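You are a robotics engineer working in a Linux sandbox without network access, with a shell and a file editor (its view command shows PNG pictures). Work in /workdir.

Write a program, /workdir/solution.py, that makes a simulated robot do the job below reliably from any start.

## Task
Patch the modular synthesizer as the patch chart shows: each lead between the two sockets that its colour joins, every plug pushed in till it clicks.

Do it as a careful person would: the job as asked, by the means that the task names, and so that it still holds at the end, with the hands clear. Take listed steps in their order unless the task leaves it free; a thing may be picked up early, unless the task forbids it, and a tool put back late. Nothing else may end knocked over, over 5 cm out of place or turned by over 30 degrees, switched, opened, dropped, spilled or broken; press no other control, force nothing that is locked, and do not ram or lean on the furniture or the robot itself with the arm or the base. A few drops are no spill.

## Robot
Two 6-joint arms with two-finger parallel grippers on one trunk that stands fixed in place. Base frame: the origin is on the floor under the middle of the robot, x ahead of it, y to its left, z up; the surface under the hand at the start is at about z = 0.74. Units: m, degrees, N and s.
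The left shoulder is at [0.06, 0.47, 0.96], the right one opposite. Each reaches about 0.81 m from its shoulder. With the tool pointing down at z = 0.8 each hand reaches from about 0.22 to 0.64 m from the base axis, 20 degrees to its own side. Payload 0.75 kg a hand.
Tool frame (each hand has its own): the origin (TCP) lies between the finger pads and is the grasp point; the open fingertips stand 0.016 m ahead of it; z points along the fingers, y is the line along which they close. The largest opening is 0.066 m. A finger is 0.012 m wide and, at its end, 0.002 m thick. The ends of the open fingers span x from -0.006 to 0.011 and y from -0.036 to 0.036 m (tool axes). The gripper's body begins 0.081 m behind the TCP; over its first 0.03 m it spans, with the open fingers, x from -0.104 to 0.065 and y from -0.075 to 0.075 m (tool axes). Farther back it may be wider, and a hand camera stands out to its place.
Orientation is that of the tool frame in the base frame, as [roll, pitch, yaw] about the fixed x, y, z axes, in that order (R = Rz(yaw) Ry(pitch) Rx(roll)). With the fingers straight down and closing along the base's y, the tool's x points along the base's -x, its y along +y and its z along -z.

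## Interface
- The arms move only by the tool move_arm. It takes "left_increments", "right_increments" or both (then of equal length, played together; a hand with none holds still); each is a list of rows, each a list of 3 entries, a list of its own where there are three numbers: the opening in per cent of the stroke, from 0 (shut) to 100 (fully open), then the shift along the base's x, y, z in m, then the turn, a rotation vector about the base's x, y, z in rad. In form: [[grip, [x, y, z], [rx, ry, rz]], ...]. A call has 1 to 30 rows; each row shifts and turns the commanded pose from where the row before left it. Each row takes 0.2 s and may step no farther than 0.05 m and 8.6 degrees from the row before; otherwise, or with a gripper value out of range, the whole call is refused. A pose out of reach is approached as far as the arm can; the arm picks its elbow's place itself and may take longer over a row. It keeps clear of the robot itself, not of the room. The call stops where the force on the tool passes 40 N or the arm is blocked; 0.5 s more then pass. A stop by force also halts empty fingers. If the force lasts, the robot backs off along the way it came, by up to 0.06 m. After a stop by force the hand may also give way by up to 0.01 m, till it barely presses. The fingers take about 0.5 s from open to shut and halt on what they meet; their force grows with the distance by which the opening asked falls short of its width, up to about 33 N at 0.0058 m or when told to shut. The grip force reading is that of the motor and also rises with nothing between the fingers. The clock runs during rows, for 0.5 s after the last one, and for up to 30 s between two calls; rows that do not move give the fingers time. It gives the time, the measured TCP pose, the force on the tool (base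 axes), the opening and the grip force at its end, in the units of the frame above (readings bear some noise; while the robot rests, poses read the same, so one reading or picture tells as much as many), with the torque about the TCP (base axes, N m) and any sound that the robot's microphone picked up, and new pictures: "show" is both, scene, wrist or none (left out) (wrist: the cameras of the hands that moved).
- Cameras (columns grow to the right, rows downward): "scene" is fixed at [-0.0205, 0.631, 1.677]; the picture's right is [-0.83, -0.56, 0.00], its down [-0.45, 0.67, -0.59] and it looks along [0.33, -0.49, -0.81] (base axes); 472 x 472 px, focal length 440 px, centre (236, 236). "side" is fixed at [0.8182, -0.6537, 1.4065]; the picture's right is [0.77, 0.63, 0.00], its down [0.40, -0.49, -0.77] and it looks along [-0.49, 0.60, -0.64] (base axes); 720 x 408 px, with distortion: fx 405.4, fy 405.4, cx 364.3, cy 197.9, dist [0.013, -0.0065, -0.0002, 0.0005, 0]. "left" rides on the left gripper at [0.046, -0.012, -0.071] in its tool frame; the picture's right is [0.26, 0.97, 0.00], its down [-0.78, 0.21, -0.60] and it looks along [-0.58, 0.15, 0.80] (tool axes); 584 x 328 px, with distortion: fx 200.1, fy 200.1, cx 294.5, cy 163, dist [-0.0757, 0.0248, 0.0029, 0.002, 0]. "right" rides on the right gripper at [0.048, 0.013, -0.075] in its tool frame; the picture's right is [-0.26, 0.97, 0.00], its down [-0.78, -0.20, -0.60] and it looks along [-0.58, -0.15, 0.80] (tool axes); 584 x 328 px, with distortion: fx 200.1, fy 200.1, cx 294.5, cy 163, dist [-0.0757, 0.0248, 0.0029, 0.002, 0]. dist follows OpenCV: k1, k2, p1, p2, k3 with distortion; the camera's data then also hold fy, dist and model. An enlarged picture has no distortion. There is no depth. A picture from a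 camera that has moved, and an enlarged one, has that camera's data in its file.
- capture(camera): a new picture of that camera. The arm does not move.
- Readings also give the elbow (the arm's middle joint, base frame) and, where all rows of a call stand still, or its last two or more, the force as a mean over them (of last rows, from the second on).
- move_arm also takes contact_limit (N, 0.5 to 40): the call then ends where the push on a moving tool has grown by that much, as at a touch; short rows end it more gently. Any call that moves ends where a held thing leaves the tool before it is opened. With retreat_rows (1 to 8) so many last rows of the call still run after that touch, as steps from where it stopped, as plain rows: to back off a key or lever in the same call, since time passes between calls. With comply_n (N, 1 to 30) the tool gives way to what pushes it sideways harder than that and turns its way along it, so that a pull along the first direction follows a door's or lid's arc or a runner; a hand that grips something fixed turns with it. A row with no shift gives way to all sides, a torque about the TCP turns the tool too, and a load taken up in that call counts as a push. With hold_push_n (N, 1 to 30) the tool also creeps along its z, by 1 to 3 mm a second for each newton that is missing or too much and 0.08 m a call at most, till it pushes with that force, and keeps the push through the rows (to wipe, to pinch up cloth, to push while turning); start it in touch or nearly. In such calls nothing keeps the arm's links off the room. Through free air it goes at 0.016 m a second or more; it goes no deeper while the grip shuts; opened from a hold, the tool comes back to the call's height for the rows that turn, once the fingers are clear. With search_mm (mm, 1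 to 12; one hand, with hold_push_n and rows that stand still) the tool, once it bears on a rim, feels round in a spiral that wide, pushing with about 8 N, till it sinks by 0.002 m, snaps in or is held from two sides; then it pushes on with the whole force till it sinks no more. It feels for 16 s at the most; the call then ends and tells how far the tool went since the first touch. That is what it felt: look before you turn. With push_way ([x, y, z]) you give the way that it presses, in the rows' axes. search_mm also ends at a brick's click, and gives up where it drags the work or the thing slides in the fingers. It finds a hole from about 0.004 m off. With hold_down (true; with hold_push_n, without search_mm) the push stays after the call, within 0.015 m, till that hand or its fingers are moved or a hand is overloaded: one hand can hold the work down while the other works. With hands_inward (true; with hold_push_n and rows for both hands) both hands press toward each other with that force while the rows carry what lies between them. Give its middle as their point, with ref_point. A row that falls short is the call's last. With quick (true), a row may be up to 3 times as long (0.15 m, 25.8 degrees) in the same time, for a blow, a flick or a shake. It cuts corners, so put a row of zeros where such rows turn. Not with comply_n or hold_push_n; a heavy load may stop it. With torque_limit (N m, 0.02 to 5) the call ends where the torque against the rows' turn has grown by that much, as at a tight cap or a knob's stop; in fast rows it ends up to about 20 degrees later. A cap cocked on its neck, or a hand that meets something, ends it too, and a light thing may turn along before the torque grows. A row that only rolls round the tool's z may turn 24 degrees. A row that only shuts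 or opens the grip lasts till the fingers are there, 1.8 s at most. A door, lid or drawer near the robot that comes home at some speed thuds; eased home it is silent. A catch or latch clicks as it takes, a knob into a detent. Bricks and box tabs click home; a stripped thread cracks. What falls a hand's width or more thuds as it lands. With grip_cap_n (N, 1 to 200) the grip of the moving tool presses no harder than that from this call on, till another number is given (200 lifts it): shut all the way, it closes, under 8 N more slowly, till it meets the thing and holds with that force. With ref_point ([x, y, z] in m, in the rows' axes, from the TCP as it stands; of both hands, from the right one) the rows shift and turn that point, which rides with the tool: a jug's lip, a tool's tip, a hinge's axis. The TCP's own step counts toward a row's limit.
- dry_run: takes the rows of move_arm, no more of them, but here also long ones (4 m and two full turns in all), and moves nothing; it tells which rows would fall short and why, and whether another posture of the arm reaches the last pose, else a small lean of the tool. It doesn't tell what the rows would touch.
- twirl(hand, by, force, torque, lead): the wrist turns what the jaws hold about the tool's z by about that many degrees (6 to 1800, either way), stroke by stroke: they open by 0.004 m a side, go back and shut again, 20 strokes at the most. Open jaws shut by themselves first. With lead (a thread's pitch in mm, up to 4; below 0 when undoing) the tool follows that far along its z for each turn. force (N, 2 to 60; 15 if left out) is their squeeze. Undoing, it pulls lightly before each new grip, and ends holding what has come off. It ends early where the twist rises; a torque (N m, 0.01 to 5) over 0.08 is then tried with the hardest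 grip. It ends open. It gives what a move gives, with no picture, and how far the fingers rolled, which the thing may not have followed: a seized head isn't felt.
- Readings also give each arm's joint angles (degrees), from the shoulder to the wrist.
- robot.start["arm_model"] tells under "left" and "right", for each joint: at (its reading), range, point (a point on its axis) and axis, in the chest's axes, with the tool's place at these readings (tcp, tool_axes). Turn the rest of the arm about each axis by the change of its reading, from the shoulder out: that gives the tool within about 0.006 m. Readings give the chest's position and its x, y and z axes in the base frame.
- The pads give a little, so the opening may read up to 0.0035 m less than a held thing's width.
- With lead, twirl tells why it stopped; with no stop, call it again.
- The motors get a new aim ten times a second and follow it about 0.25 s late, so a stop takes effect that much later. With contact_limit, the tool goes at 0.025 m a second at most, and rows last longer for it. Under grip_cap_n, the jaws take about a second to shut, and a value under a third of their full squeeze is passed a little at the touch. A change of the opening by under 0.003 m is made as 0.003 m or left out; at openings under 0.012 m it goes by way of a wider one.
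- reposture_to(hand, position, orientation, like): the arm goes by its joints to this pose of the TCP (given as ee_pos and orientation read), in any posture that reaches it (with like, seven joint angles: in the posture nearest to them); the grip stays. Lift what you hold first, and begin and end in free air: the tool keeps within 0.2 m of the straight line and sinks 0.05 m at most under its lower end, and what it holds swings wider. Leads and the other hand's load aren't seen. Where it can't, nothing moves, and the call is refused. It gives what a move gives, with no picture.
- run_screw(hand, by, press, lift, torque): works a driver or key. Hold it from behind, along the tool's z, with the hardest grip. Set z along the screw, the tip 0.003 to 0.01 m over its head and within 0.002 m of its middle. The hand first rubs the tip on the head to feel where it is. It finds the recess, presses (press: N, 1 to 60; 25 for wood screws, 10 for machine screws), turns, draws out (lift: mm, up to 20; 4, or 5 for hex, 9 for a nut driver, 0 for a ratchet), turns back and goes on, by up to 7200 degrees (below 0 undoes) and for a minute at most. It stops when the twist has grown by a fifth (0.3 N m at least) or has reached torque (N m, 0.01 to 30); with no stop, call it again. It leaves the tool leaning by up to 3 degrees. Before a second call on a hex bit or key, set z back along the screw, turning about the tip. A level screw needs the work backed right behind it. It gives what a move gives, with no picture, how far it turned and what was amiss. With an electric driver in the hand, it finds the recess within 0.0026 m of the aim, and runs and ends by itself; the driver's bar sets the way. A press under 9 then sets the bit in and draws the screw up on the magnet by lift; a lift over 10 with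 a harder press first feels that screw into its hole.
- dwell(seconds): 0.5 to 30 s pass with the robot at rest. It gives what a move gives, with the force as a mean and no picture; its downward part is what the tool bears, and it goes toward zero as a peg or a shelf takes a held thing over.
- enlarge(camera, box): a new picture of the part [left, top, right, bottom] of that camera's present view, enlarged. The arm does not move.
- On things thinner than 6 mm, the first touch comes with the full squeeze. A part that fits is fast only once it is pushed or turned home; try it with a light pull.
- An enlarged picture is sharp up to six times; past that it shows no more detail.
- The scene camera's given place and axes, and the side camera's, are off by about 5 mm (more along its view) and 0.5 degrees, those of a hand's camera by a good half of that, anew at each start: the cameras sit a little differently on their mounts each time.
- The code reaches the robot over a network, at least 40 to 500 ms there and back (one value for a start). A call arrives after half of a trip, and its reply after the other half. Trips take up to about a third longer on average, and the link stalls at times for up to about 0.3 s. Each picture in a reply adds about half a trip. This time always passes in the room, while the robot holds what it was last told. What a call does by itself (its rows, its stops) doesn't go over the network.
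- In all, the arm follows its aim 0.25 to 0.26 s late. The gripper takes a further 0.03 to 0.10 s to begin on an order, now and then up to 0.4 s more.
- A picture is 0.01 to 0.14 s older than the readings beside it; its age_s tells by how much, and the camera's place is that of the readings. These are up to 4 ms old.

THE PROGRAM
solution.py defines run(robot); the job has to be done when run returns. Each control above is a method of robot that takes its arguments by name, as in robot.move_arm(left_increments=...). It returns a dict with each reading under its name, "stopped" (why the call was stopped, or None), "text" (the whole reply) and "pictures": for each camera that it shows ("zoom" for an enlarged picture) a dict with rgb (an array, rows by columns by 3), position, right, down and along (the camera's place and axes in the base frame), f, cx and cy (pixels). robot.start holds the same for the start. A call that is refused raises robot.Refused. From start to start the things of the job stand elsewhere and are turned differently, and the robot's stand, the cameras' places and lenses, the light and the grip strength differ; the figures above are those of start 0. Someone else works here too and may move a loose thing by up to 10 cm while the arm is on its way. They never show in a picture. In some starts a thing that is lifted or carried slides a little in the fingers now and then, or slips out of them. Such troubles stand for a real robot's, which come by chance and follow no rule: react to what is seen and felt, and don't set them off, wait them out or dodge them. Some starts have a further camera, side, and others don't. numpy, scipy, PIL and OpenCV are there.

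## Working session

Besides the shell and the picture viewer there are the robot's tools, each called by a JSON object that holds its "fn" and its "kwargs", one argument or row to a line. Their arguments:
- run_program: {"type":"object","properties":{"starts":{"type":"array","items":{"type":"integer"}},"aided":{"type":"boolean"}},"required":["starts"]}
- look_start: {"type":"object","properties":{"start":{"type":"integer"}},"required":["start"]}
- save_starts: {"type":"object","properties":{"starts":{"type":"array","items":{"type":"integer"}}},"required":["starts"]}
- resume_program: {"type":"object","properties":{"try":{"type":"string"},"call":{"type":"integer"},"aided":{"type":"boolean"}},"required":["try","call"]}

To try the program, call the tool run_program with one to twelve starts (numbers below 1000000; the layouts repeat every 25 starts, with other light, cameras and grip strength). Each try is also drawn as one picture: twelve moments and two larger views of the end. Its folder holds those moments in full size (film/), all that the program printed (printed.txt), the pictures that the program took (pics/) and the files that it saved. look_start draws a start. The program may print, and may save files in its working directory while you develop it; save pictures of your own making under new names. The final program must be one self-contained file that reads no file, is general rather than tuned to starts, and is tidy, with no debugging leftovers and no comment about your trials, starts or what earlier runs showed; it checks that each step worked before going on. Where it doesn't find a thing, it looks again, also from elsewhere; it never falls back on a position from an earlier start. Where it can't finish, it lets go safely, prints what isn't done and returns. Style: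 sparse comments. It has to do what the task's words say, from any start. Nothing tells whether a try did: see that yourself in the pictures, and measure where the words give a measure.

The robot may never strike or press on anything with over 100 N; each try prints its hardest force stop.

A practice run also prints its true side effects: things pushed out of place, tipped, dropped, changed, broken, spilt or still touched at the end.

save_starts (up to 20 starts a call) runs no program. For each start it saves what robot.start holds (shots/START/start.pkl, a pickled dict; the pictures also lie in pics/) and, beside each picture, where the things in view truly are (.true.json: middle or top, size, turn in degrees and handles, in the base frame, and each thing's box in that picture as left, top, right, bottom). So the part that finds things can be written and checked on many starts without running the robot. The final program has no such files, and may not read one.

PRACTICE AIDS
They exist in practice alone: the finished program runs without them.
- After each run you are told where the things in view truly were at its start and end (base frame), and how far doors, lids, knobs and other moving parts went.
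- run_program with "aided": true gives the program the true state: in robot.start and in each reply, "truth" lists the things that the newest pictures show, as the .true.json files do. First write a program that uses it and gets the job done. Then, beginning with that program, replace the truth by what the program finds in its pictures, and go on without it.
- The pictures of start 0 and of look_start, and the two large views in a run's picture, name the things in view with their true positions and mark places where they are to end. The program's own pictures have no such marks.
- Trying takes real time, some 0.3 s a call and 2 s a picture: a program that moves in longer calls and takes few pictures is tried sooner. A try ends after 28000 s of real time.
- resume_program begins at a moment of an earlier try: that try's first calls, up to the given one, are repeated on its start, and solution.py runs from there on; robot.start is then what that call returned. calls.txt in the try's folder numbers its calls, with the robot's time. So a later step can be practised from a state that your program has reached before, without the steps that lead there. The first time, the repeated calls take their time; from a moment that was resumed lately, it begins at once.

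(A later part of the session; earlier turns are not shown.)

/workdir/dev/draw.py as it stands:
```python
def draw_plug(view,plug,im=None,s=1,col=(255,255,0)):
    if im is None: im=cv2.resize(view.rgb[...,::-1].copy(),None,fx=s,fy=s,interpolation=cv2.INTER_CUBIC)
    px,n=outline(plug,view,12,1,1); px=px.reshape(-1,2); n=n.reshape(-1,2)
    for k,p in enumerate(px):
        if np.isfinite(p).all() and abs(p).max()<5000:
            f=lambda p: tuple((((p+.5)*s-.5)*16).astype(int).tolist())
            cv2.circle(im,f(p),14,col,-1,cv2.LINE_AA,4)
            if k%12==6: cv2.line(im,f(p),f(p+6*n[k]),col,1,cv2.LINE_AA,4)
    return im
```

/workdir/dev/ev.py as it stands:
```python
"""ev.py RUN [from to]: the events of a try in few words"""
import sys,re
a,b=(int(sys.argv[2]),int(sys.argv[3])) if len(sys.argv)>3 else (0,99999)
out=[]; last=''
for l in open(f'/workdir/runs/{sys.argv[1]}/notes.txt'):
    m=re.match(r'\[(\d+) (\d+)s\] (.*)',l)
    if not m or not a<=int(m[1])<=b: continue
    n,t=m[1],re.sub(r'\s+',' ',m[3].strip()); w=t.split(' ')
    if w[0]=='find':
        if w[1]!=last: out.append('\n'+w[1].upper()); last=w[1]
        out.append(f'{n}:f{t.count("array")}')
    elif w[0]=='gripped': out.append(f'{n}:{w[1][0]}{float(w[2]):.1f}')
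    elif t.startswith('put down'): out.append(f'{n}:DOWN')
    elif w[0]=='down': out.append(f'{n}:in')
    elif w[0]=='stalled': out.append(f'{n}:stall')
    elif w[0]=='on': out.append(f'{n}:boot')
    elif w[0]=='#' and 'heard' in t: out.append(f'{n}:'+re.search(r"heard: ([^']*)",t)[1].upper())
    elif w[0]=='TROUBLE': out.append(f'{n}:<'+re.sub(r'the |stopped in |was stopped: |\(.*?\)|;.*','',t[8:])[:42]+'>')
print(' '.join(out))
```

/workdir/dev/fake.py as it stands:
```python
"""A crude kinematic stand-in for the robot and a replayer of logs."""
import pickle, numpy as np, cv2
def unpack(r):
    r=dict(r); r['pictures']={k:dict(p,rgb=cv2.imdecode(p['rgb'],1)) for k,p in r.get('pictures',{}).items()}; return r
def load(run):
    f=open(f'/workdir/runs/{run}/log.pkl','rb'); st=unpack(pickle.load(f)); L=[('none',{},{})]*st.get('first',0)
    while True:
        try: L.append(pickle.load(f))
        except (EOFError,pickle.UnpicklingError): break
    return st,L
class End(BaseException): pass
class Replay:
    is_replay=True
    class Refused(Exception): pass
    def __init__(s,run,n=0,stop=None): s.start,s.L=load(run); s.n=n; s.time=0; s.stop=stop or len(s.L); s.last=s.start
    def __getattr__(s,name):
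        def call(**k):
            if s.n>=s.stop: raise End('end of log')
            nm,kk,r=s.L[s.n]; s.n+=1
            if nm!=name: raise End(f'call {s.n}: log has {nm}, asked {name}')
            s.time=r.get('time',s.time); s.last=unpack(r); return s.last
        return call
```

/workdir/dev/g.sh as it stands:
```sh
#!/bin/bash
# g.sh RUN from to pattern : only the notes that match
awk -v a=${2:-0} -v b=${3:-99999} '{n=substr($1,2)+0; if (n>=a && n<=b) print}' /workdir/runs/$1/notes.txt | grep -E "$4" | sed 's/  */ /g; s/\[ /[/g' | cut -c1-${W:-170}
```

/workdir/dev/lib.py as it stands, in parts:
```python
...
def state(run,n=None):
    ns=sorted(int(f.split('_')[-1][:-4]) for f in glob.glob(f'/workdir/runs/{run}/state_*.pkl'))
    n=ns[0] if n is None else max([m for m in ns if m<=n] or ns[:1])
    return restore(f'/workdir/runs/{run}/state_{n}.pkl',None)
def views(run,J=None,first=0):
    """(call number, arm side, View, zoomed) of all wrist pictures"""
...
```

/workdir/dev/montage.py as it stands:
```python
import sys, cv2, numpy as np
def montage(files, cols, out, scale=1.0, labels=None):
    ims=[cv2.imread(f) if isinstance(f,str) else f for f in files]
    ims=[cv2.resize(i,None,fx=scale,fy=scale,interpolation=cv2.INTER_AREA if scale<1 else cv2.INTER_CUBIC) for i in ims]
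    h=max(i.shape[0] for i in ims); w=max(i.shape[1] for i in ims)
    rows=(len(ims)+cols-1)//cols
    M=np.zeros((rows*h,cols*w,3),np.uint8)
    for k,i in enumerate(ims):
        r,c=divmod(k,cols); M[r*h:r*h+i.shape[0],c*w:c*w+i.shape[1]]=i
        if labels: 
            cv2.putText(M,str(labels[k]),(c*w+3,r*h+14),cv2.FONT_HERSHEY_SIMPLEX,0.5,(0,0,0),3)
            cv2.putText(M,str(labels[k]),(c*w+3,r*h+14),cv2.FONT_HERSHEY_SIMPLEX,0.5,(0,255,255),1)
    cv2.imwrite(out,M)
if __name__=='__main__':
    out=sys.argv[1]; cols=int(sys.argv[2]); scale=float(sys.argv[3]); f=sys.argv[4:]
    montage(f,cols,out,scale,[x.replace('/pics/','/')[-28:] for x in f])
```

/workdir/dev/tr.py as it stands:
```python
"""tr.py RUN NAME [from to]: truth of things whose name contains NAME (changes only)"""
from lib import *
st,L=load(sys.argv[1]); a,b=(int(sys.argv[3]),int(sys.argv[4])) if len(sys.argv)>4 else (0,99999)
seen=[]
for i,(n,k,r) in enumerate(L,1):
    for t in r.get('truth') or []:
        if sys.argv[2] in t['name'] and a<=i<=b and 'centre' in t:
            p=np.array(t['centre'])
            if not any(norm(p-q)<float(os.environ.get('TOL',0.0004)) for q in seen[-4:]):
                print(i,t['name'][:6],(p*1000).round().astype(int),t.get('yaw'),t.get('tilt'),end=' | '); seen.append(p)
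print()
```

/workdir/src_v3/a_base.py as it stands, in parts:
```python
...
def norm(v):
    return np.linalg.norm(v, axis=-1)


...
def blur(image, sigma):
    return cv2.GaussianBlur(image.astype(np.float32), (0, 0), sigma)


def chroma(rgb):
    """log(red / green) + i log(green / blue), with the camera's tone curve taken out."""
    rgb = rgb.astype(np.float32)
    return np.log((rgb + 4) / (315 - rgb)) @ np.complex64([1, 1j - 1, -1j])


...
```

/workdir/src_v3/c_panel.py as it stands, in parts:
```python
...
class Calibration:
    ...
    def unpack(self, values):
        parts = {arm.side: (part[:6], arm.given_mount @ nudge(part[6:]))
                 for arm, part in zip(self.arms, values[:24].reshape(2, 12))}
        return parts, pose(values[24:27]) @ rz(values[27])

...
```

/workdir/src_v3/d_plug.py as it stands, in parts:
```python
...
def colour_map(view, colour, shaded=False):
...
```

```bash
cd /workdir/dev; python3 tr.py 018_start53 "blue synthesizer plug" 250 500 | tr '|' '\n' | awk '$6<830' | tr '\n' '|'; echo; ./g.sh 018_start53 250 277 "press|heard|boot|stands|down"; python3 - <<'E'
from lib import *
st,L=load('018_start53')
for i in range(270,277):
    n,k,r=L[i-1]; print(i,n,r.get('left_ee_pos'),r.get('left_force'),r.get('left_opening'))
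st,L=load('018_start63')
for i in range(392,399):
    n,k,r=L[i-1]; print(i,n,r.get('left_ee_pos'),r.get('left_force'),r.get('left_opening'))
E
./g.sh 018_start53 372 432 "press|heard|boot|stands|down|TROUBLE|#"; python3 tr.py 018_start53 "yellow synthesizer plug" 372 432 | tr '|' '\n' | awk '$6<830' | tr '\n' '|'
```

```text
 250 blue s [445 -72 809] -171.0 0 | 252 blue s [345 -18 828] -84.0 0 | 253 blue s [345 -18 821] -84.0 1 | 254 blue s [346 -18 819] -84.0 1 | 254 blue s [445 -72 809] -171.0 0 | 255 blue s [346 -18 818] -84.0 1 | 256 blue s [345 -18 811] -85.0 1 | 257 blue s [346 -18 810] -85.0 1 | 266 blue s [346 -18 811] -84.0 1 | 266 blue s [445 -72 809] -171.0 0 | 269 blue s [345 -18 810] -83.0 1 | 273 blue s [345 -18 811] -84.0 1 | 285 blue s [345 -18 812] -84.0 1 | 375 blue s [346 -18 812] -84.0 0 | 375 blue s [445 -72 809] -172.0 0 | |
[251 605s] down [-0.45 0.28 25.65] [-0.1 1.2 2.9]
[252 608s] press 2.50 [-0.85 1.07 20.54] [-2.3 1.9 3.1] 5
[253 612s] press 7 [-1.15 1.05 13.42] [-0.9 0.7 6.2] 5
[254 615s] press 12 [-0.06 0.74 11.02] [0.8 -0.9 17. ] 5
[255 618s] press 17 [0.04 0.74 9.92] [-4.4 5.3 22.4] 5
[256 622s] press 20 [-0.55 1.54 2.79] [-1.5 3.3 17.8] 5
[257 625s] press 23 [-0.06 0.83 0.89] [-4.1 4.8 26. ] 5
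[258 628s] press 25 [-0.06 1.03 -0.21] [-2. 3.7 29.9] 5
[264 636s] stands (1, 2) [0.3 0.73 -4.15] 1.07
[266 641s] on boot 5.40
[267 645s] press 6 [0.83 -1.46 8.43] [0.1 1.3 10.8] 5
[268 648s] press 14 [0.34 -1.46 8.23] [-0.1 0.2 18.4] 5
[269 651s] press 20 [0.14 -1.16 7.83] [0.4 -1.3 23.6] 5
[270 655s] press 25 [0.74 -0.66 7.23] [1. -0.9 28.7] 5
[271 658s] press 29 [0.34 -0.26 6.63] [-2. 2.8 32.2] 5
[272 662s] # None ['heard: snap']
[272 662s] press 32 [0.34 -0.76 6.23] [-2.4 5. 35.2] 6
270 move_arm [0.3472, -0.0172, 0.8614] [1.0, -0.9, 28.7] 0.0058
271 move_arm [0.3468, -0.0168, 0.8608] [-2.0, 2.8, 32.2] 0.0058
272 move_arm [0.3468, -0.0173, 0.8604] [-2.4, 5.0, 35.2] 0.0061
273 move_arm [0.3466, -0.0179, 0.8618] [-2.2, 4.8, -0.9] 0.0061
274 move_arm [0.3462, -0.0179, 0.8618] [-2.6, 4.0, -0.9] 0.0258
275 move_arm [0.3323, 0.0066, 0.9227] [5.1, -7.5, -0.5] 0.0258
276 enlarge None None None
392 move_arm [0.5076, 0.1691, 0.8301] [-2.1, 0.7, 19.2] 0.0136
393 move_arm [0.5083, 0.1689, 0.8295] [-3.4, 1.8, 24.9] 0.0136
394 move_arm [0.5081, 0.169, 0.8287] [-1.4, 1.2, 25.0] 0.0136
395 move_arm [0.5077, 0.1686, 0.8311] [-1.7, 1.0, -0.6] 0.0136
396 move_arm [0.5073, 0.1689, 0.8309] [-0.7, 0.9, -0.6] 0.0256
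397 move_arm [0.4879, 0.1825, 0.8954] [7.2, -3.8, -1.0] 0.0256
398 enlarge None None None
[375 893s] down [-0.91 -0.39 25.75] [-0.3 -0.2 2.8]
[376 896s] press 2.50 [-0.66 -0.31 20.04] [-1.4 -0.2 5.9] 7
[377 900s] press 7 [-1.01 -0.58 13. ] [-2.9 -2. 7.7] 7
[378 903s] press 12 [-0.46 -0.39 10.81] [-4.1 -4. 18.9] 7
[379 906s] press 17 [-0.27 -0.5 9.49] [-2.9 -3.1 25.3] 7
[380 910s] press 20 [-0.61 -0.62 3.49] [3.1 3.5 22.2] 7
[381 913s] press 23 [-0.46 -0.47 1.59] [0.1 -0.9 27. ] 7
[382 916s] press 25 [-0.19 -0.67 0.66] [-1.7 -1.3 30.5] 7
[388 924s] stands (3, 0) [0.68 0.05 -4.63] 1.03
[390 929s] on boot 5.40
[391 933s] press 6 [0.7 -0.05 8.13] [-1.3 -1.5 13.6] 7
[392 936s] press 14 [0.61 -0.02 7.86] [-1.8 -0.5 19.8] 7
[393 939s] press 20 [0.68 0.29 7.34] [-1.5 -0.3 26.3] 7
[394 943s] press 25 [0.19 -0.03 6.73] [-4.8 -4.9 28.3] 7
[395 946s] press 29 [0.8 -0.74 5.82] [-1.3 -0.4 33.2] 7
[396 948s] # stopped in row 6 (right hand): the force on the tool passed its limit at 40 N (the readings are from after the stop); the commanded pose is now the measured 
[397 950s] # None ['stops so far: 1, the hardest at 40 N']
[398 952s] # None ['stops so far: 1, the hardest at 40 N']
[398 952s] TROUBLE the right arm was stopped: stopped in row 6 (right hand): the force on the tool passed its limit at 40 N (the readings are from after the stop); the co
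[400 954s] # None ['stops so far: 1, the hardest at 40 N']
[401 954s] stands (3, 0) [0.86 0.15 -5.34] 1.00
[402 957s] # None ['stops so far: 1, the hardest at 40 N']
[403 959s] # None ['stops so far: 1, the hardest at 40 N']
[404 961s] # None ['stops so far: 1, the hardest at 40 N']
[404 961s] on boot 2.40
[405 964s] # None ['stops so far: 1, the hardest at 40 N']
[405 964s] press 6 [2.19 1.26 14.06] [3.1 2.8 2.6] 7
[406 967s] # None ['stops so far: 1, the hardest at 40 N']
[406 967s] press 14 [1.81 0.52 13.04] [2.7 2.7 10.7] 7
[407 971s] # None ['stops so far: 1, the hardest at 40 N']
[407 971s] press 20 [1.39 0.63 12.73] [0.9 1.3 15.6] 7
[408 974s] # None ['stops so far: 1, the hardest at 40 N']
[408 974s] press 25 [1.29 0.84 12.43] [3.2 4.3 22.5] 7
[409 977s] # None ['stops so far: 1, the hardest at 40 N']
[409 977s] press 29 [1.29 0.73 12.33] [4.8 3.7 24.2] 7
[410 981s] # None ['stops so far: 1, the hardest at 40 N']
[410 981s] press 32 [1.3 0.86 12.16] [1.5 0.1 28. ] 7
[411 983s] # None ['stops so far: 1, the hardest at 40 N']
[412 984s] # None ['stops so far: 1, the hardest at 40 N']
[413 987s] # None ['stops so far: 1, the hardest at 40 N']
[414 987s] TROUBLE the plug did not click
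[416 990s] # None ['stops so far: 1, the hardest at 40 N']
[417 990s] stands (3, 0) [0.94 0.13 -4.68] 0.98
[418 993s] # None ['stops so far: 1, the hardest at 40 N']
[419 995s] # None ['stops so far: 1, the hardest at 40 N']
[420 997s] # None ['stops so far: 1, the hardest at 40 N']
[420 997s] on boot 3.10
[421 1000s] # None ['stops so far: 1, the hardest at 40 N']
[421 1000s] press 6 [0.83 0.48 14.45] [1.8 0.7 3.8] 7
[422 1004s] # None ['stops so far: 1, the hardest at 40 N']
[422 1004s] press 14 [0.83 -0.13 12.72] [1.3 1. 8.9] 7
[423 1007s] # None ['stops so far: 1, the hardest at 40 N']
[423 1007s] press 20 [0.81 0.12 12.34] [2.8 2.7 17.1] 7
[424 1010s] # None ['stops so far: 1, the hardest at 40 N']
[424 1010s] press 25 [0.81 0.35 11.97] [0.7 0.5 21.6] 7
[425 1014s] # None ['stops so far: 1, the hardest at 40 N']
[425 1014s] press 29 [0.79 0.11 11.82] [0. 0.4 25.2] 7
[426 1017s] # None ['stops so far: 1, the hardest at 40 N']
[426 1017s] press 32 [0.79 0.04 11.64] [5.1 4.6 29.7] 7
[427 1019s] # None ['stops so far: 1, the hardest at 40 N']
[428 1020s] # None ['stops so far: 1, the hardest at 40 N']
[429 1023s] # None ['stops so far: 1, the hardest at 40 N']
[430 1023s] TROUBLE the plug did not click
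[432 1026s] # None ['stops so far: 1, the hardest at 40 N']
372 yellow [383  53 808] -151.0 0 | 376 yellow [ 453 -137  828] -170.0 1 | 377 yellow [383  53 808] -150.0 0 | 377 yellow [ 453 -137  821] -171.0 0 | 378 yellow [ 454 -137  819] -171.0 1 | 379 yellow [ 454 -137  818] -171.0 1 | 380 yellow [ 453 -137  812] -173.0 1 | 381 yellow [383  53 808] -150.0 0 | 381 yellow [ 453 -137  811] -174.0 1 | 391 yellow [ 454 -137  811] -175.0 1 | 394 yellow [ 453 -137  810] -176.0 0 | 395 yellow [ 453 -138  810] -177.0 1 | 396 yellow [383  53 808] -150.0 0 | 396 yellow [ 453 -137  812] -177.0 1 | 404 yellow [ 453 -138  812] -177.0 1 | 407 yellow [ 453 -138  811] -178.0 1 | 412 yellow [ 453 -137  811] -178.0 0 | 413 yellow [383  53 808] -150.0 0 | |
```

```bash
cd /workdir/dev; cat > an2.py <<'E'
from lib import *
import glob,re
for run in sorted(glob.glob('/workdir/runs/018_*')):
    run=os.path.basename(run); st,L=load(run); seq=[]; key=None
    for l in open(f'/workdir/runs/{run}/notes.txt'):
        m=re.match(r'\[(\d+) \d+s\] (down|on boot|press (\S+))',l)
        if not m: continue
        if not m[3]:
            seq.append([m[2][0]]); continue
        if float(m[3])<5: continue
        n,k,r=L[int(m[1])-1]; side='left' if 'left_increments' in k else 'right'
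        ps=[t for t in r.get('truth') or [] if 'plug' in t['name'] and t.get('tilt',90)<10 and t['centre'][2]<0.84]
        if not ps: continue
        t0=min(ps,key=lambda t:norm(np.array(t['centre'][:2])-r[side+'_ee_pos'][:2]))
        z=round(t0['centre'][2]*1000)-808
        if z<12: seq[-1].append('%s%d@%d'%('*' if 'snap' in r['text'] else '',z,r[side+'_force'][2]))
    print(run[9:],' | '.join(' '.join(s[1:]) for s in seq if len(s)>1))
E
python3 an2.py
```

```text
50 
51 11@17 4@16 *0@21 | 10@14 4@17 *0@22 | 11@16 2@16 *0@25 | 11@13 2@14 *0@23 | 10@17 *0@14 | 11@15 10@22 *0@18 | 10@14 2@16 *0@22 | 11@10 6@18 *0@23 | 0@0 | 11@4 10@16 *0@16 | 11@4 *0@12
52 3@10 *0@23 | 11@15 3@14 *0@23 | 10@20 5@18 *0@25 | 10@21 2@18 *0@28 | 7@11 *0@14 | 11@14 4@16 *0@21 | 10@15 *0@15 | 9@6 *0@11 | 5@11 *0@20 | 7@9 *0@16
53 3@10 *0@23 | 11@18 5@17 *0@25 | 4@10 *0@21 | 10@18 3@17 *0@26 | *1@8 | 11@17 10@22 3@17 2@26 2@29 | 3@10 3@18 2@23 2@28 2@32 *2@35 | 2@10 *0@24 | 11@18 10@25 4@22 3@27 3@30 | 3@13 3@19 3@26 2@28 2@33 | 4@2 4@10 3@15 3@22 3@24 3@28 | 3@3 3@8 3@17 3@21 3@25 3@29
54 11@7 5@11 *0@17 | 10@11 3@14 *0@24 | 5@12 *0@19 | 11@15 10@19 2@19 *0@23 | 8@11 *0@14 | 11@18 10@24 *0@18
55 7@11 *0@17 | 11@14 3@16 *0@23 | 10@18 6@18 *0@20 | 6@16 *0@17 | 10@12 2@13 *0@24 | 9@17 4@18 *0@21 | 11@12 5@14 *0@23 | 10@10 *0@13 | 11@12 5@15 *0@20
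58 10@20 2@15 *0@24 | 4@11 *0@21 | 4@10 *0@22 | 10@16 *1@15
59 5@12 *0@22 | 8@13 *0@16 | 5@14 *0@21 | 11@14 *0@13 | 10@16 2@16 *0@24 | 11@7 4@11 *0@21
63 10@16 *0@17 | 3@11 *0@24 | 10@15 3@15 *0@22 | 10@15 *1@14 | 10@19 4@17 *0@24 | 9@9 *1@13 | 11@4 *1@10 | 10@10 2@13 *0@23 | 5@10 2@19 2@24 *1@25 | 3@13 *0@23
64 4@10 *0@22 | 11@14 3@17 *0@24 | 3@10 *0@21 | 2@9 *0@25 | 11@11 *2@14 | 11@15 4@15 *0@22 | 5@10 *0@20 | 2@10 *0@22 | 6@10 *0@16 | 6@10 *0@16
67 4@10 *0@21 | 11@19 5@16 *0@26 | 11@16 9@22 *1@18 | 5@10 *0@22 | 3@10 *0@23 | 11@16 3@15 *0@23
71 10@7 *0@12
```

```bash
cd /workdir/dev; cat pics.py | head -20; python3 - <<'E'
from lib import *
ims=[]
for run,ns in (('018_start53',(249,264,374,388)),('018_start63',(384,))):
    st,L=load(run)
    for n in ns:
        for d in (0,1,-1):
            p=unpack(L[n-1+d][2])['pictures']
            if p: ims.append(list(p.values())[0]['rgb']); print(run,n+d); break
st,L=load('018_start63')
z=[i for i,(n,k,r) in enumerate(L,1) if n=='enlarge' and i>438 and k['camera']=='left']
ims.append(unpack(L[z[2]-1][2])['pictures']['zoom']['rgb'])
ims=[cv2.resize(i,(584,328)) for i in ims]
cv2.imwrite('../view/m1.png',np.vstack([np.hstack(ims[i:i+2]) for i in (0,2,4)])[...,::-1])
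E
```

```text
"""python3 dev/pics.py run first last [cols scale] : montage of the pictures of those calls"""
import sys; sys.path.insert(0,'/workdir/dev')
from fake import *; from montage import montage
st,L=load(sys.argv[1]); sel=[]
for part in sys.argv[2].split(','):
    a,_,b=part.partition('-'); sel+=range(int(a),int(b or a)+1)
ims=[];lab=[]
for i in sel:
    if i>len(L): break
    n,k,r=L[i-1]
    for c,p in unpack(r)['pictures'].items():
        im=p['rgb'][...,::-1].copy()
        if im.shape[0]>330: im=cv2.resize(im,None,fx=328/im.shape[0],fy=328/im.shape[0],interpolation=cv2.INTER_AREA)
        ims.append(im[:,:584]); lab.append(f"{i} {k.get('camera',c)}")
montage(ims,int(sys.argv[3]) if len(sys.argv)>3 else 3,'/workdir/view/m1.png',float(sys.argv[4]) if len(sys.argv)>4 else 0.8,lab)
018_start53 248
018_start53 264
018_start53 373
018_start53 388
018_start63 384
```

View /workdir/view/m1.png

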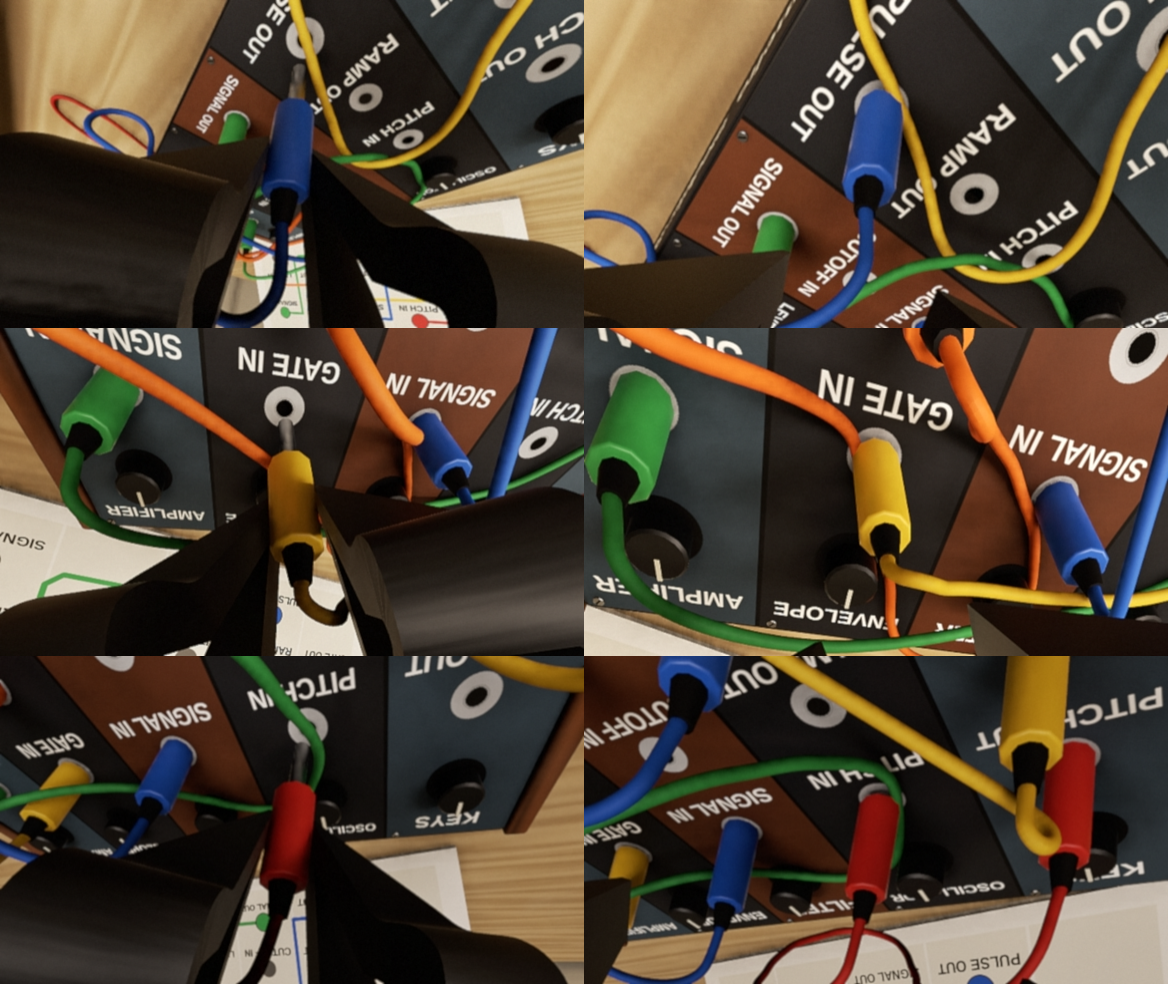

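```bash
cd /workdir/dev; python3 - <<'E'
from lib import *
ims=[]
for s in (51,52,63,64,53,55):
    run='018_start%d'%s
    fs=sorted(glob.glob(f'/workdir/runs/{run}/snap_*'))
    im=cv2.imread(fs[-1]); print(fs[-1][-25:],im.shape); 
    im=cv2.resize(im,None,fx=400/im.shape[0],fy=400/im.shape[0]); w=im.shape[1]
    im=im[:,max(0,w//2-260):w//2+260]; ims.append(np.pad(im,((0,0),(0,520-im.shape[1]),(0,0))))
cv2.imwrite('../view/m1.png',np.vstack([np.hstack(ims[i:i+3]) for i in (0,3)]))
E
```

```text
start51/snap_577_side.jpg (411, 720, 3)
start52/snap_509_side.jpg (411, 720, 3)
start63/snap_471_side.jpg (411, 720, 3)
start64/snap_451_side.jpg (411, 720, 3)
start53/snap_519_side.jpg (411, 720, 3)
start55/snap_605_side.jpg (411, 720, 3)
```

View /workdir/view/m1.png

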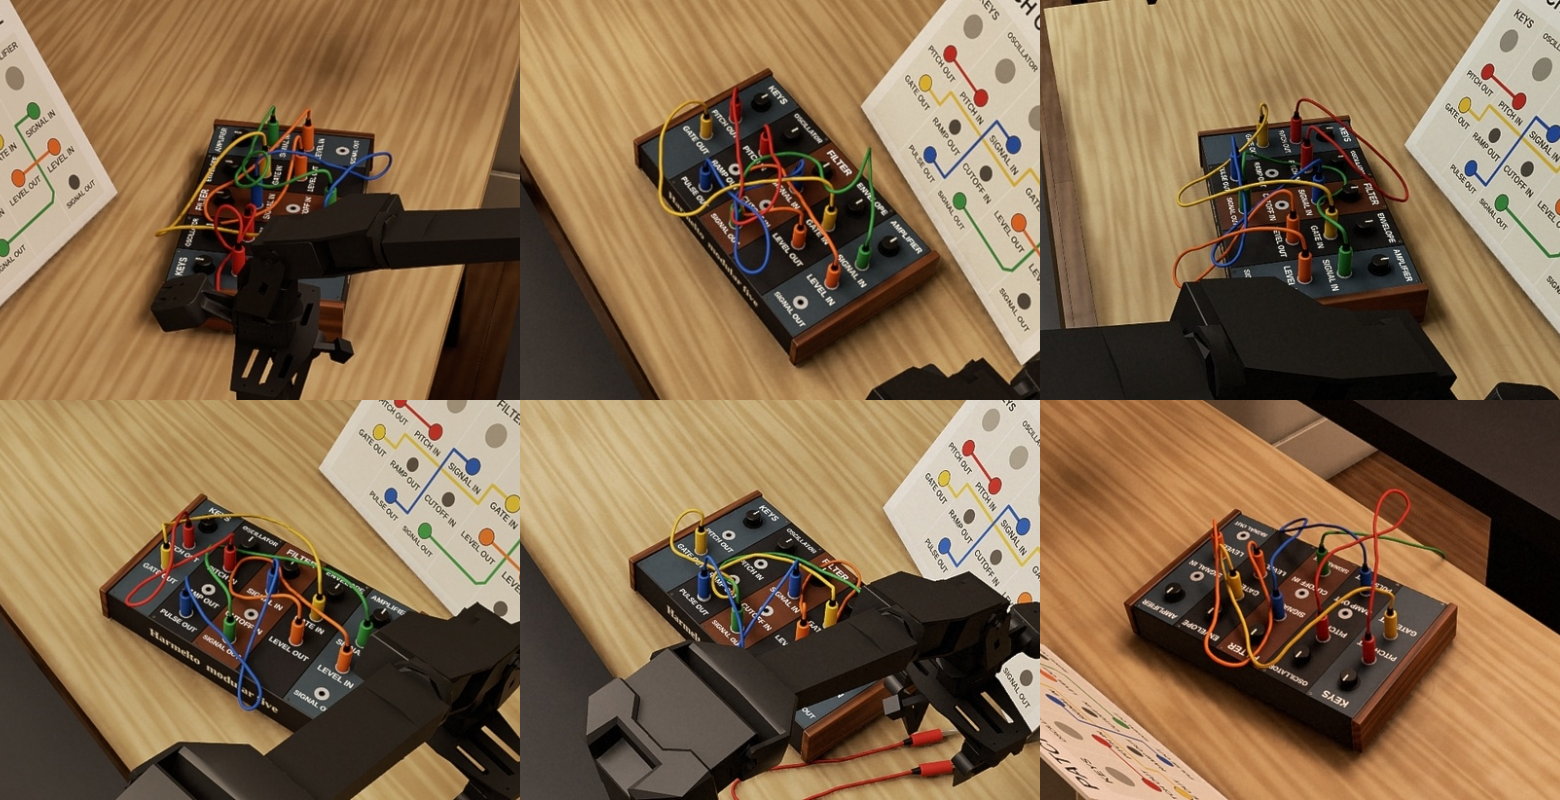

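```bash
cd /workdir/dev; cat > an3.py <<'E'
from lib import *
import glob,re
for run in sorted(glob.glob('/workdir/runs/018_*')):
    run=os.path.basename(run); st,L=load(run); out=[]
    for i,(n,k,r) in enumerate(L):
        if 'heard' in r['text'] and 'snap' in r['text']:
            side='left' if 'left_increments' in k else 'right'; r2=L[i+1][2]
            out.append('%.1f@%d>%d'%((r2[side+'_ee_pos'][2]-r[side+'_ee_pos'][2])*1000,r[side+'_force'][2],r2[side+'_force'][2]))
    print(run[9:],' '.join(out))
E
python3 an3.py; python3 - <<'E'
from lib import *
st,L=load('018_start53')
for i in (396,397,398,399):
    n,k,r=L[i-1]; print(i,n,[l for l in r['text'].split('\n') if not l.startswith(('left','chest','truth'))][:9])
    if 'right_increments' in k: print(np.sum([x[1] for x in k['right_increments']],0)*1000)
E
```

```text
50 
51 -0.2@21>-1 -0.2@22>0 -0.2@25>0 -0.1@23>-2 0.0@14>1 0.1@18>0 -0.1@22>-4 -0.1@23>-3 -0.1@16>-2 0.0@12>0
52 0.3@23>-2 0.2@23>0 0.3@25>-1 0.4@28>1 -0.1@14>-3 -0.2@21>0 0.3@15>-1 0.0@11>-2 0.0@20>-3 -0.1@16>0
53 0.0@23>2 0.1@25>-3 0.1@21>0 0.1@26>0 0.0@8>0 1.4@35>0 0.2@24>0
54 0.0@17>0 0.1@24>0 0.2@19>0 -0.2@23>1 -0.1@14>-1 -0.1@18>-3
55 0.2@17>0 0.2@23>2 0.3@20>0 0.7@17>-3 0.6@24>-4 0.3@21>0 0.2@23>0 0.5@13>-4 0.8@20>-1
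58 -0.4@24>0 -0.2@21>2 -0.1@22>0 -0.2@15>-2
59 0.5@22>1 0.4@16>-1 -0.1@21>0 0.4@13>-3 0.7@24>0 0.0@21>0
63 0.0@17>0 -0.1@24>0 -0.1@22>0 -0.2@14>3 0.5@24>-2 0.2@13>-2 -0.3@10>2 0.3@23>0 2.4@25>0 0.5@23>-2
64 0.2@22>0 0.2@24>0 0.2@21>-1 0.3@25>-1 0.0@14>-1 0.1@22>0 0.2@20>-1 0.3@22>0 0.0@16>1 0.0@16>1
67 0.0@21>-2 0.0@26>4 0.0@18>-1 0.0@22>3 0.0@23>1 0.0@23>-2
71 0.4@12>4
396 move_arm ['time: 948.1', 'right_ee_pos: [0.4547, -0.1413, 0.8623]', 'right_orientation: [179.0, 23.0, -143.6]', 'right_force: [-1.3, 0.0, 2.6]', 'right_torque: [0.02, 0.01, 0.06]', 'right_opening: 0.0058', 'right_grip_force: 33.1', 'right_joint angles: [39.9, 25.3, 0.0, 96.9, -0.6, 34.8, 3.6]', 'right_elbow: [0.199, -0.353, 1.206]']
[-2.32 -1.91 -5.4 ]
397 move_arm ['time: 949.6', 'right_ee_pos: [0.4548, -0.1411, 0.8623]', 'right_orientation: [178.9, 23.0, -143.7]', 'right_force: [0.2, 0.5, 1.4]', 'right_mean force: [-0.4, 0.09, 0.92]', 'right_torque: [-0.09, 0.09, -0.02]', 'right_opening: 0.0258', 'right_grip_force: 0.0', 'right_joint angles: [39.9, 25.3, 0.0, 96.9, -0.5, 34.8, 3.6]']
[0. 0. 0.]
398 move_arm ['time: 952.0', 'right_ee_pos: [0.436, -0.1552, 0.9325]', 'right_orientation: [178.7, 23.8, -143.8]', 'right_force: [5.9, 4.7, -1.4]', 'right_torque: [0.07, -0.06, -0.03]', 'right_opening: 0.0258', 'right_grip_force: 0.1', 'right_joint angles: [40.0, 14.9, 0.0, 98.6, -0.3, 42.7, 3.7]', 'right_elbow: [0.163, -0.383, 1.2351]']
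[-23.84 -14.3   75.36]
399 enlarge ['1.05 times; it has an f, cx and cy of its own']
```

```bash
cd /workdir/dev; python3 ev.py 018_start59 | tail -3 | cut -c1-900; python3 ev.py 018_start55 | tail -4| cut -c1-900; python3 ev.py 018_start51 | tail -2| cut -c1-900;  python3 ev.py 018_start52 | tail -3| cut -c1-900; for s in 59 51 55 52; do TOL=0.003 python3 tr.py 018_start$s "modular" | cut -c1-400; done
```

```text
BLUE 268:f2 273:r4.7 285:l13.7 290:f1 295:r13.7 305:in 310:SNAP 322:l5.1 334:r13.7 342:<plug has slipped in fingers> 347:<plug was not seen in right hand> 348:DOWN 354:f1 359:r13.7 369:l5.1 382:r13.7 391:<plug was not seen in right hand> 392:DOWN 398:f1 403:r13.3 410:<plug was not seen in right hand> 411:DOWN 417:f1 422:r13.7 429:<plug was not seen in right hand> 430:DOWN 436:f1 441:r13.7 451:l4.7 464:r13.3 473:<plug was not seen in right hand> 477:<plug was not seen in right hand> 478:DOWN 
YELLOW 485:f2 492:l4.7 507:r13.7 511:f0 512:f0 514:f0 515:f0 515:<no loose yellow plug was found> 526:in 530:SNAP 537:f0 539:f0 543:f0 545:f0 547:f0 549:f1 554:l5.1 567:r13.7 577:in 582:SNAP 
RED 587:f1 592:r0.0 594:<right hand missed plug> 596:f1 601:r5.1 603:<plug cannot be passed on as right hand hol> 605:DOWN 610:f2 615:r0.0 617:<right hand missed plug> 620:f2 626:r4.7 638:l13.3 642:f0 643:f0 644:f1 649:r5.1 659:in 663:SNAP 670:<left arm row 8 : force on tool passed its > 674:POP 674:<left arm row 11 : force on tool passed its> 685:l13.3 699:r5.1 701:<left arm row 5 : force on tool passed its > 702:DOWN
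GREEN 103:f2 108:l4.8 118:r13.6 122:f0 123:f0 124:f1 129:l4.8 134:DOWN 141:THUD 148:r13.6 165:in 171:SNAP 176:f0 178:f0 180:f0 181:f0 183:f0 184:f0 188:f0 189:f0 191:f0 192:f0 193:f0 194:f0 195:f0 197:<right arm out of reach> 200:f0 202:f0 204:f0 205:f0 207:f0 208:f0 211:f0 214:f0 216:f0 217:f0 218:f0 219:f0 220:f0 222:<right arm out of reach> 225:f0 227:f0 230:f0 231:f0 233:f0 234:f0 236:f0 237:f0 239:f0 240:f0 241:f0 242:f0 244:f0 246:f1 249:<green plug is not where it was> 252:f0 254:f0 255:f0 256:f0 257:f0 258:f0 261:f0 263:f0 265:f0 266:f0 267:f0 269:f0 270:f0 272:f0 272:<no loose green plug was found> 274:f0 276:f0 277:f0 279:f0 280:f0 283:f0 285:f0 288:f0 290:f0 291:f0 292:f0 294:f0 295:f0 296:f0 296:<no loose green plug was found> 298:f0 299:f0 300:f0 302:f0 303:f0 304:f0 305:f0 307:f0 309:f0 310:f0 311:f0 313:f0 314:f0 316:f0 316:<no loose green plug was found> 
BLUE 318:f2 324:r4.8 335:l13.4 341:f0 342:f0 343:f0 344:f1 350:r4.8 362:in 367:SNAP 380:l13.4 391:in 396:SNAP 
YELLOW 401:f2 407:l4.8 409:<plug cannot be passed on as left hand hold> 410:DOWN 415:f2 421:l4.8 432:r13.6 436:f1 441:l4.8 453:in 460:SNAP 474:r13.4 485:in 491:SNAP 
RED 496:f2 502:r4.8 514:l13.6 519:f0 520:f0 521:f1 527:r4.8 537:in 541:SNAP 554:l13.6 565:in 571:SNAP
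YELLOW 252:f2 258:l4.8 269:r13.6 273:f0 274:f0 275:f1 281:l4.8 290:in 295:SNAP 308:r13.6 322:in 327:SNAP 
RED 332:f2 338:r4.8 348:l13.6 352:f1 358:r4.8 365:<plug has slipped in fingers> 367:DOWN 414:in 422:<plug does not stand in its socket> 426:f2 437:l4.8 450:r13.6 466:in 469:stall 479:in 482:stall 486:in 491:SNAP 497:f1 502:l13.6 512:r4.8 524:l13.6 538:in 541:SNAP
BLUE 186:f0 188:f1 193:r4.8 205:l13.4 209:f0 210:f0 211:f1 216:r4.8 226:in 230:SNAP 243:l13.4 254:in 259:SNAP 
YELLOW 264:f2 270:l4.8 280:r13.4 285:f0 286:f0 288:f1 294:l4.8 307:in 311:<plug has slipped in fingers> 313:DOWN 326:r13.8 336:<plug has slipped in fingers> 349:in 353:SNAP 358:f1 364:r4.8 375:l13.4 388:in 391:SNAP 
RED 397:f2 403:r4.8 416:l13.4 421:f0 422:f0 423:f0 424:f0 424:<no loose red plug was found> 433:in 437:SNAP 443:f1 448:r4.8 458:l13.4 469:in 473:SNAP
1 modula [ 521 -107  771] -85.0 0 | 2 modula [ 595 -233  807] None None | 5 modula [573  30 807] None None | 6 modula [579 -36 807] None None | 15 modula [ 590 -168  807] None None | 17 modula [ 521 -107  771] -85.0 0 | 22 modula [ 595 -233  807] None None | 24 modula [573  30 807] None None | 116 modula [580 -36 807] None None | 339 modula [ 585 -102  807] None None | 345 modula [ 522 -107  771] 
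1 modula [502 -73 771] -81.0 0 | 2 modula [ 584 -194  807] None None | 5 modula [544  67 807] None None | 6 modula [554   2 807] None None | 15 modula [ 574 -128  807] None None | 16 modula [502 -73 771] -81.0 0 | 22 modula [ 584 -194  807] None None | 24 modula [544  67 807] None None | 24 modula [554   2 807] None None | 25 modula [ 574 -128  807] None None | 36 modula [502 -73 771] -81.0 0 | 84
1 modula [504 -12 771] -77.0 0 | 2 modula [536 130 807] None None | 6 modula [550  66 807] None None | 15 modula [580 -63 807] None None | 26 modula [ 594 -127  807] None None | 37 modula [504 -12 771] -77.0 0 | 50 modula [536 130 807] None None | 83 modula [550  66 807] None None | 244 modula [580 -63 807] None None | 246 modula [ 594 -127  807] None None | 258 modula [504 -12 771] -77.0 0 | 259 
1 modula [459  -1 771] -85.0 0 | 2 modula [510 136 807] None None | 6 modula [516  71 807] None None | 15 modula [ 534 -127  807] None None | 16 modula [528 -61 807] None None | 17 modula [459  -1 771] -85.0 0 | 23 modula [510 136 807] None None | 35 modula [516  71 807] None None | 91 modula [ 534 -127  807] None None | 165 modula [528 -61 807] None None | 196 modula [459  -1 771] -85.0 0 | 220 m
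```

```bash
cd /workdir/dev; python3 pics.py 018_start59 335-347,388-391,407-410 4 0.65; W=150 ./g.sh 018_start59 334 347 "in hand|insert plan|rings|TROUB|ring"; W=150 ./g.sh 018_start59 382 391 "in hand|rings|TROUB|ring"
```

```text
[337 672s] in hand right [8.3 0. 7.55] 21.09 along -1.23 score 1.04 13.70
[337 672s] insert plan right (2, 0) [-35.76 24.98] 0.00 [36.44 56.26 56.11 1.62 46.58 -4.28]
[337 672s] insert plan right (2, 0) [-35.74 25.03] 0.00 [36.44 56.26 56.11 1.61 46.58 -4.25]
[339 682s] rings 4 4
[340 682s] in hand right [7.68 0.01 8.9 ] 20.75 along -2.26 score 0.64 13.30
[342 684s] in hand right [13.1 0.02 22.3 ] -16.68 along -11.00 score 1.01 13.30
[342 684s] TROUBLE the plug has slipped in the fingers
[344 686s] insert plan left (2, 0) [57.61 54.19] 7.67 [-49.65 78.69 25.7 -8.61 21.7 10.31]
[344 686s] insert plan right (2, 0) [-35.04 25.01] 0.00 [36.43 53.64 62.43 1.78 38.95 -3.79]
[346 689s] in hand right [6.94 0.02 8.55] 25.20 along -1.87 score 0.30 13.30
[347 689s] in hand right [8.12 -0. 8.32] 23.72 along -2.07 score 0.32 13.30
[347 689s] TROUBLE the plug was not seen in the right hand
[385 755s] in hand right [8.85 0. 7.4 ] 22.51 along -1.41 score 1.02 13.70
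[387 764s] rings 4 4
[388 764s] in hand right [13.18 0.02 22.59] -16.62 along -11.27 score 0.90 13.70
[390 768s] in hand right [6.78 0.02 9.29] 26.16 along -2.52 score 0.32 13.70
[391 768s] in hand right [8.3 0. 8.04] 24.24 along -1.93 score 0.34 13.70
[391 768s] TROUBLE the plug was not seen in the right hand
```

View /workdir/view/m1.png

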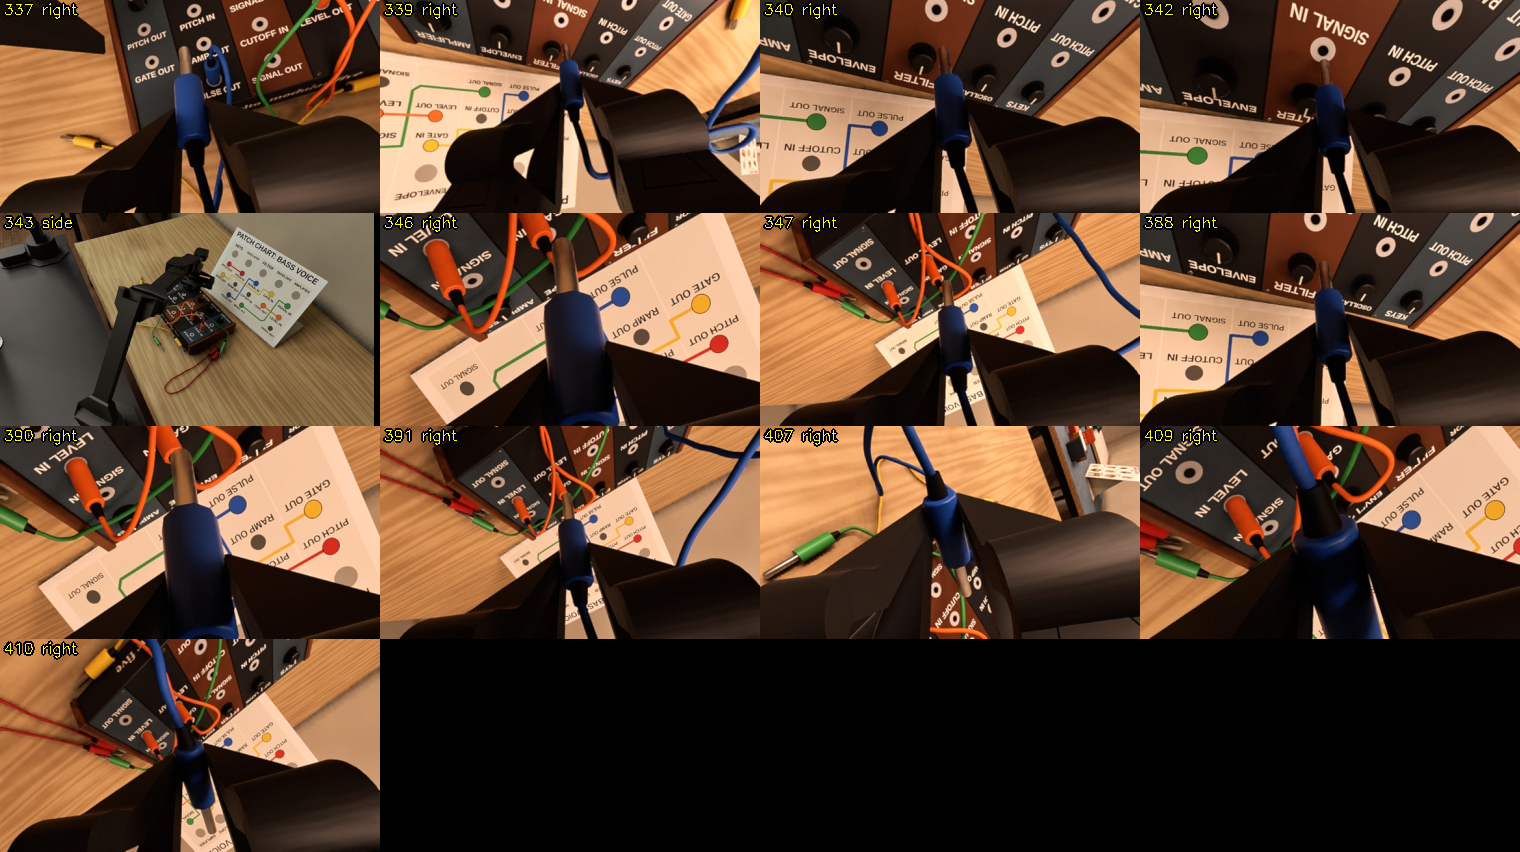

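```bash
cd /workdir/dev; python3 ev.py 018_start59 | head -3 | cut -c1-1100; python3 - <<'E'
from lib import *
J=state('018_start59',345); print([a.cast for a in J.arms])
V={i:v for i,s,v,z in views('018_start59',J,336) if i in (337,342,346,388,409)}
ims=[]
for i,v in V.items():
    m=colour_map(v,'blue',True)
    ims.append(np.hstack([(255*(v.rgb/255.)**0.5).astype(np.uint8),np.repeat((m*255).astype(np.uint8)[...,None],3,2)]))
v=V[346]; b=blur(v.rgb,1.5)
for y in (150,200,260): print([tuple(b[y,x].round().astype(int).tolist()) for x in range(270,350,12)]); print([np.round(chroma(b)[y,x]-v.cast,2) for x in range(270,350,12)])
cv2.imwrite('../view/m1.png',cv2.resize(np.vstack(ims[1:4]),None,fx=.8,fy=.8)[...,::-1])
E
```

```text
ORANGE 26:f2 32:l4.7 43:r13.7 47:f1 53:l5.1 63:in 67:SNAP 79:r13.7 90:in 94:SNAP 
GREEN 100:f0 102:f0 104:f0 106:f0 108:f2 113:l5.1 123:r13.7 127:f1 132:l5.1 138:<plug was not seen in right hand> 139:DOWN 152:r13.7 161:<plug was not seen in right hand> 163:DOWN 168:f2 176:r4.7 186:l13.7 199:in 203:stall 212:in 215:stall 222:in 226:stall 235:in 238:<plug has slipped in fingers> 240:DOWN 246:f0 248:f2 250:<green plug is not where it was> 254:f2 256:<green plug is not where it was> 260:f2 262:<green plug is not where it was> 
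[(0.12612208724021912+0.07629990577697754j), (0.16340482234954834-0.19331099092960358j)]
[(25, 20, 25), (25, 23, 36), (27, 31, 52), (30, 37, 66), (32, 43, 78), (55, 58, 91), (222, 184, 165)]
[np.complex64(0.05-0.03j), np.complex64(-0.11-0.23j), np.complex64(-0.3-0.36j), np.complex64(-0.39-0.46j), np.complex64(-0.48-0.5j), np.complex64(-0.23-0.38j), np.complex64(0.35+0.44j)]
[(24, 19, 25), (23, 19, 26), (23, 22, 36), (23, 26, 46), (26, 33, 59), (30, 38, 69), (66, 59, 77)]
[np.complex64(0.08-0.08j), np.complex64(-0.01-0.11j), np.complex64(-0.13-0.29j), np.complex64(-0.28-0.38j), np.complex64(-0.38-0.43j), np.complex64(-0.41-0.47j), np.complex64(-0.03-0.14j)]
[(14, 11, 16), (21, 17, 23), (19, 15, 20), (16, 12, 15), (14, 9, 12), (8, 6, 10), (2, 2, 3)]
[np.complex64(0.02-0.06j), np.complex64(0.03-0.08j), np.complex64(0.04-0.07j), np.complex64(0.05-0j), np.complex64(0.11+0.01j), np.complex64(0.05-0.15j), np.complex64(-0.18+0j)]
```

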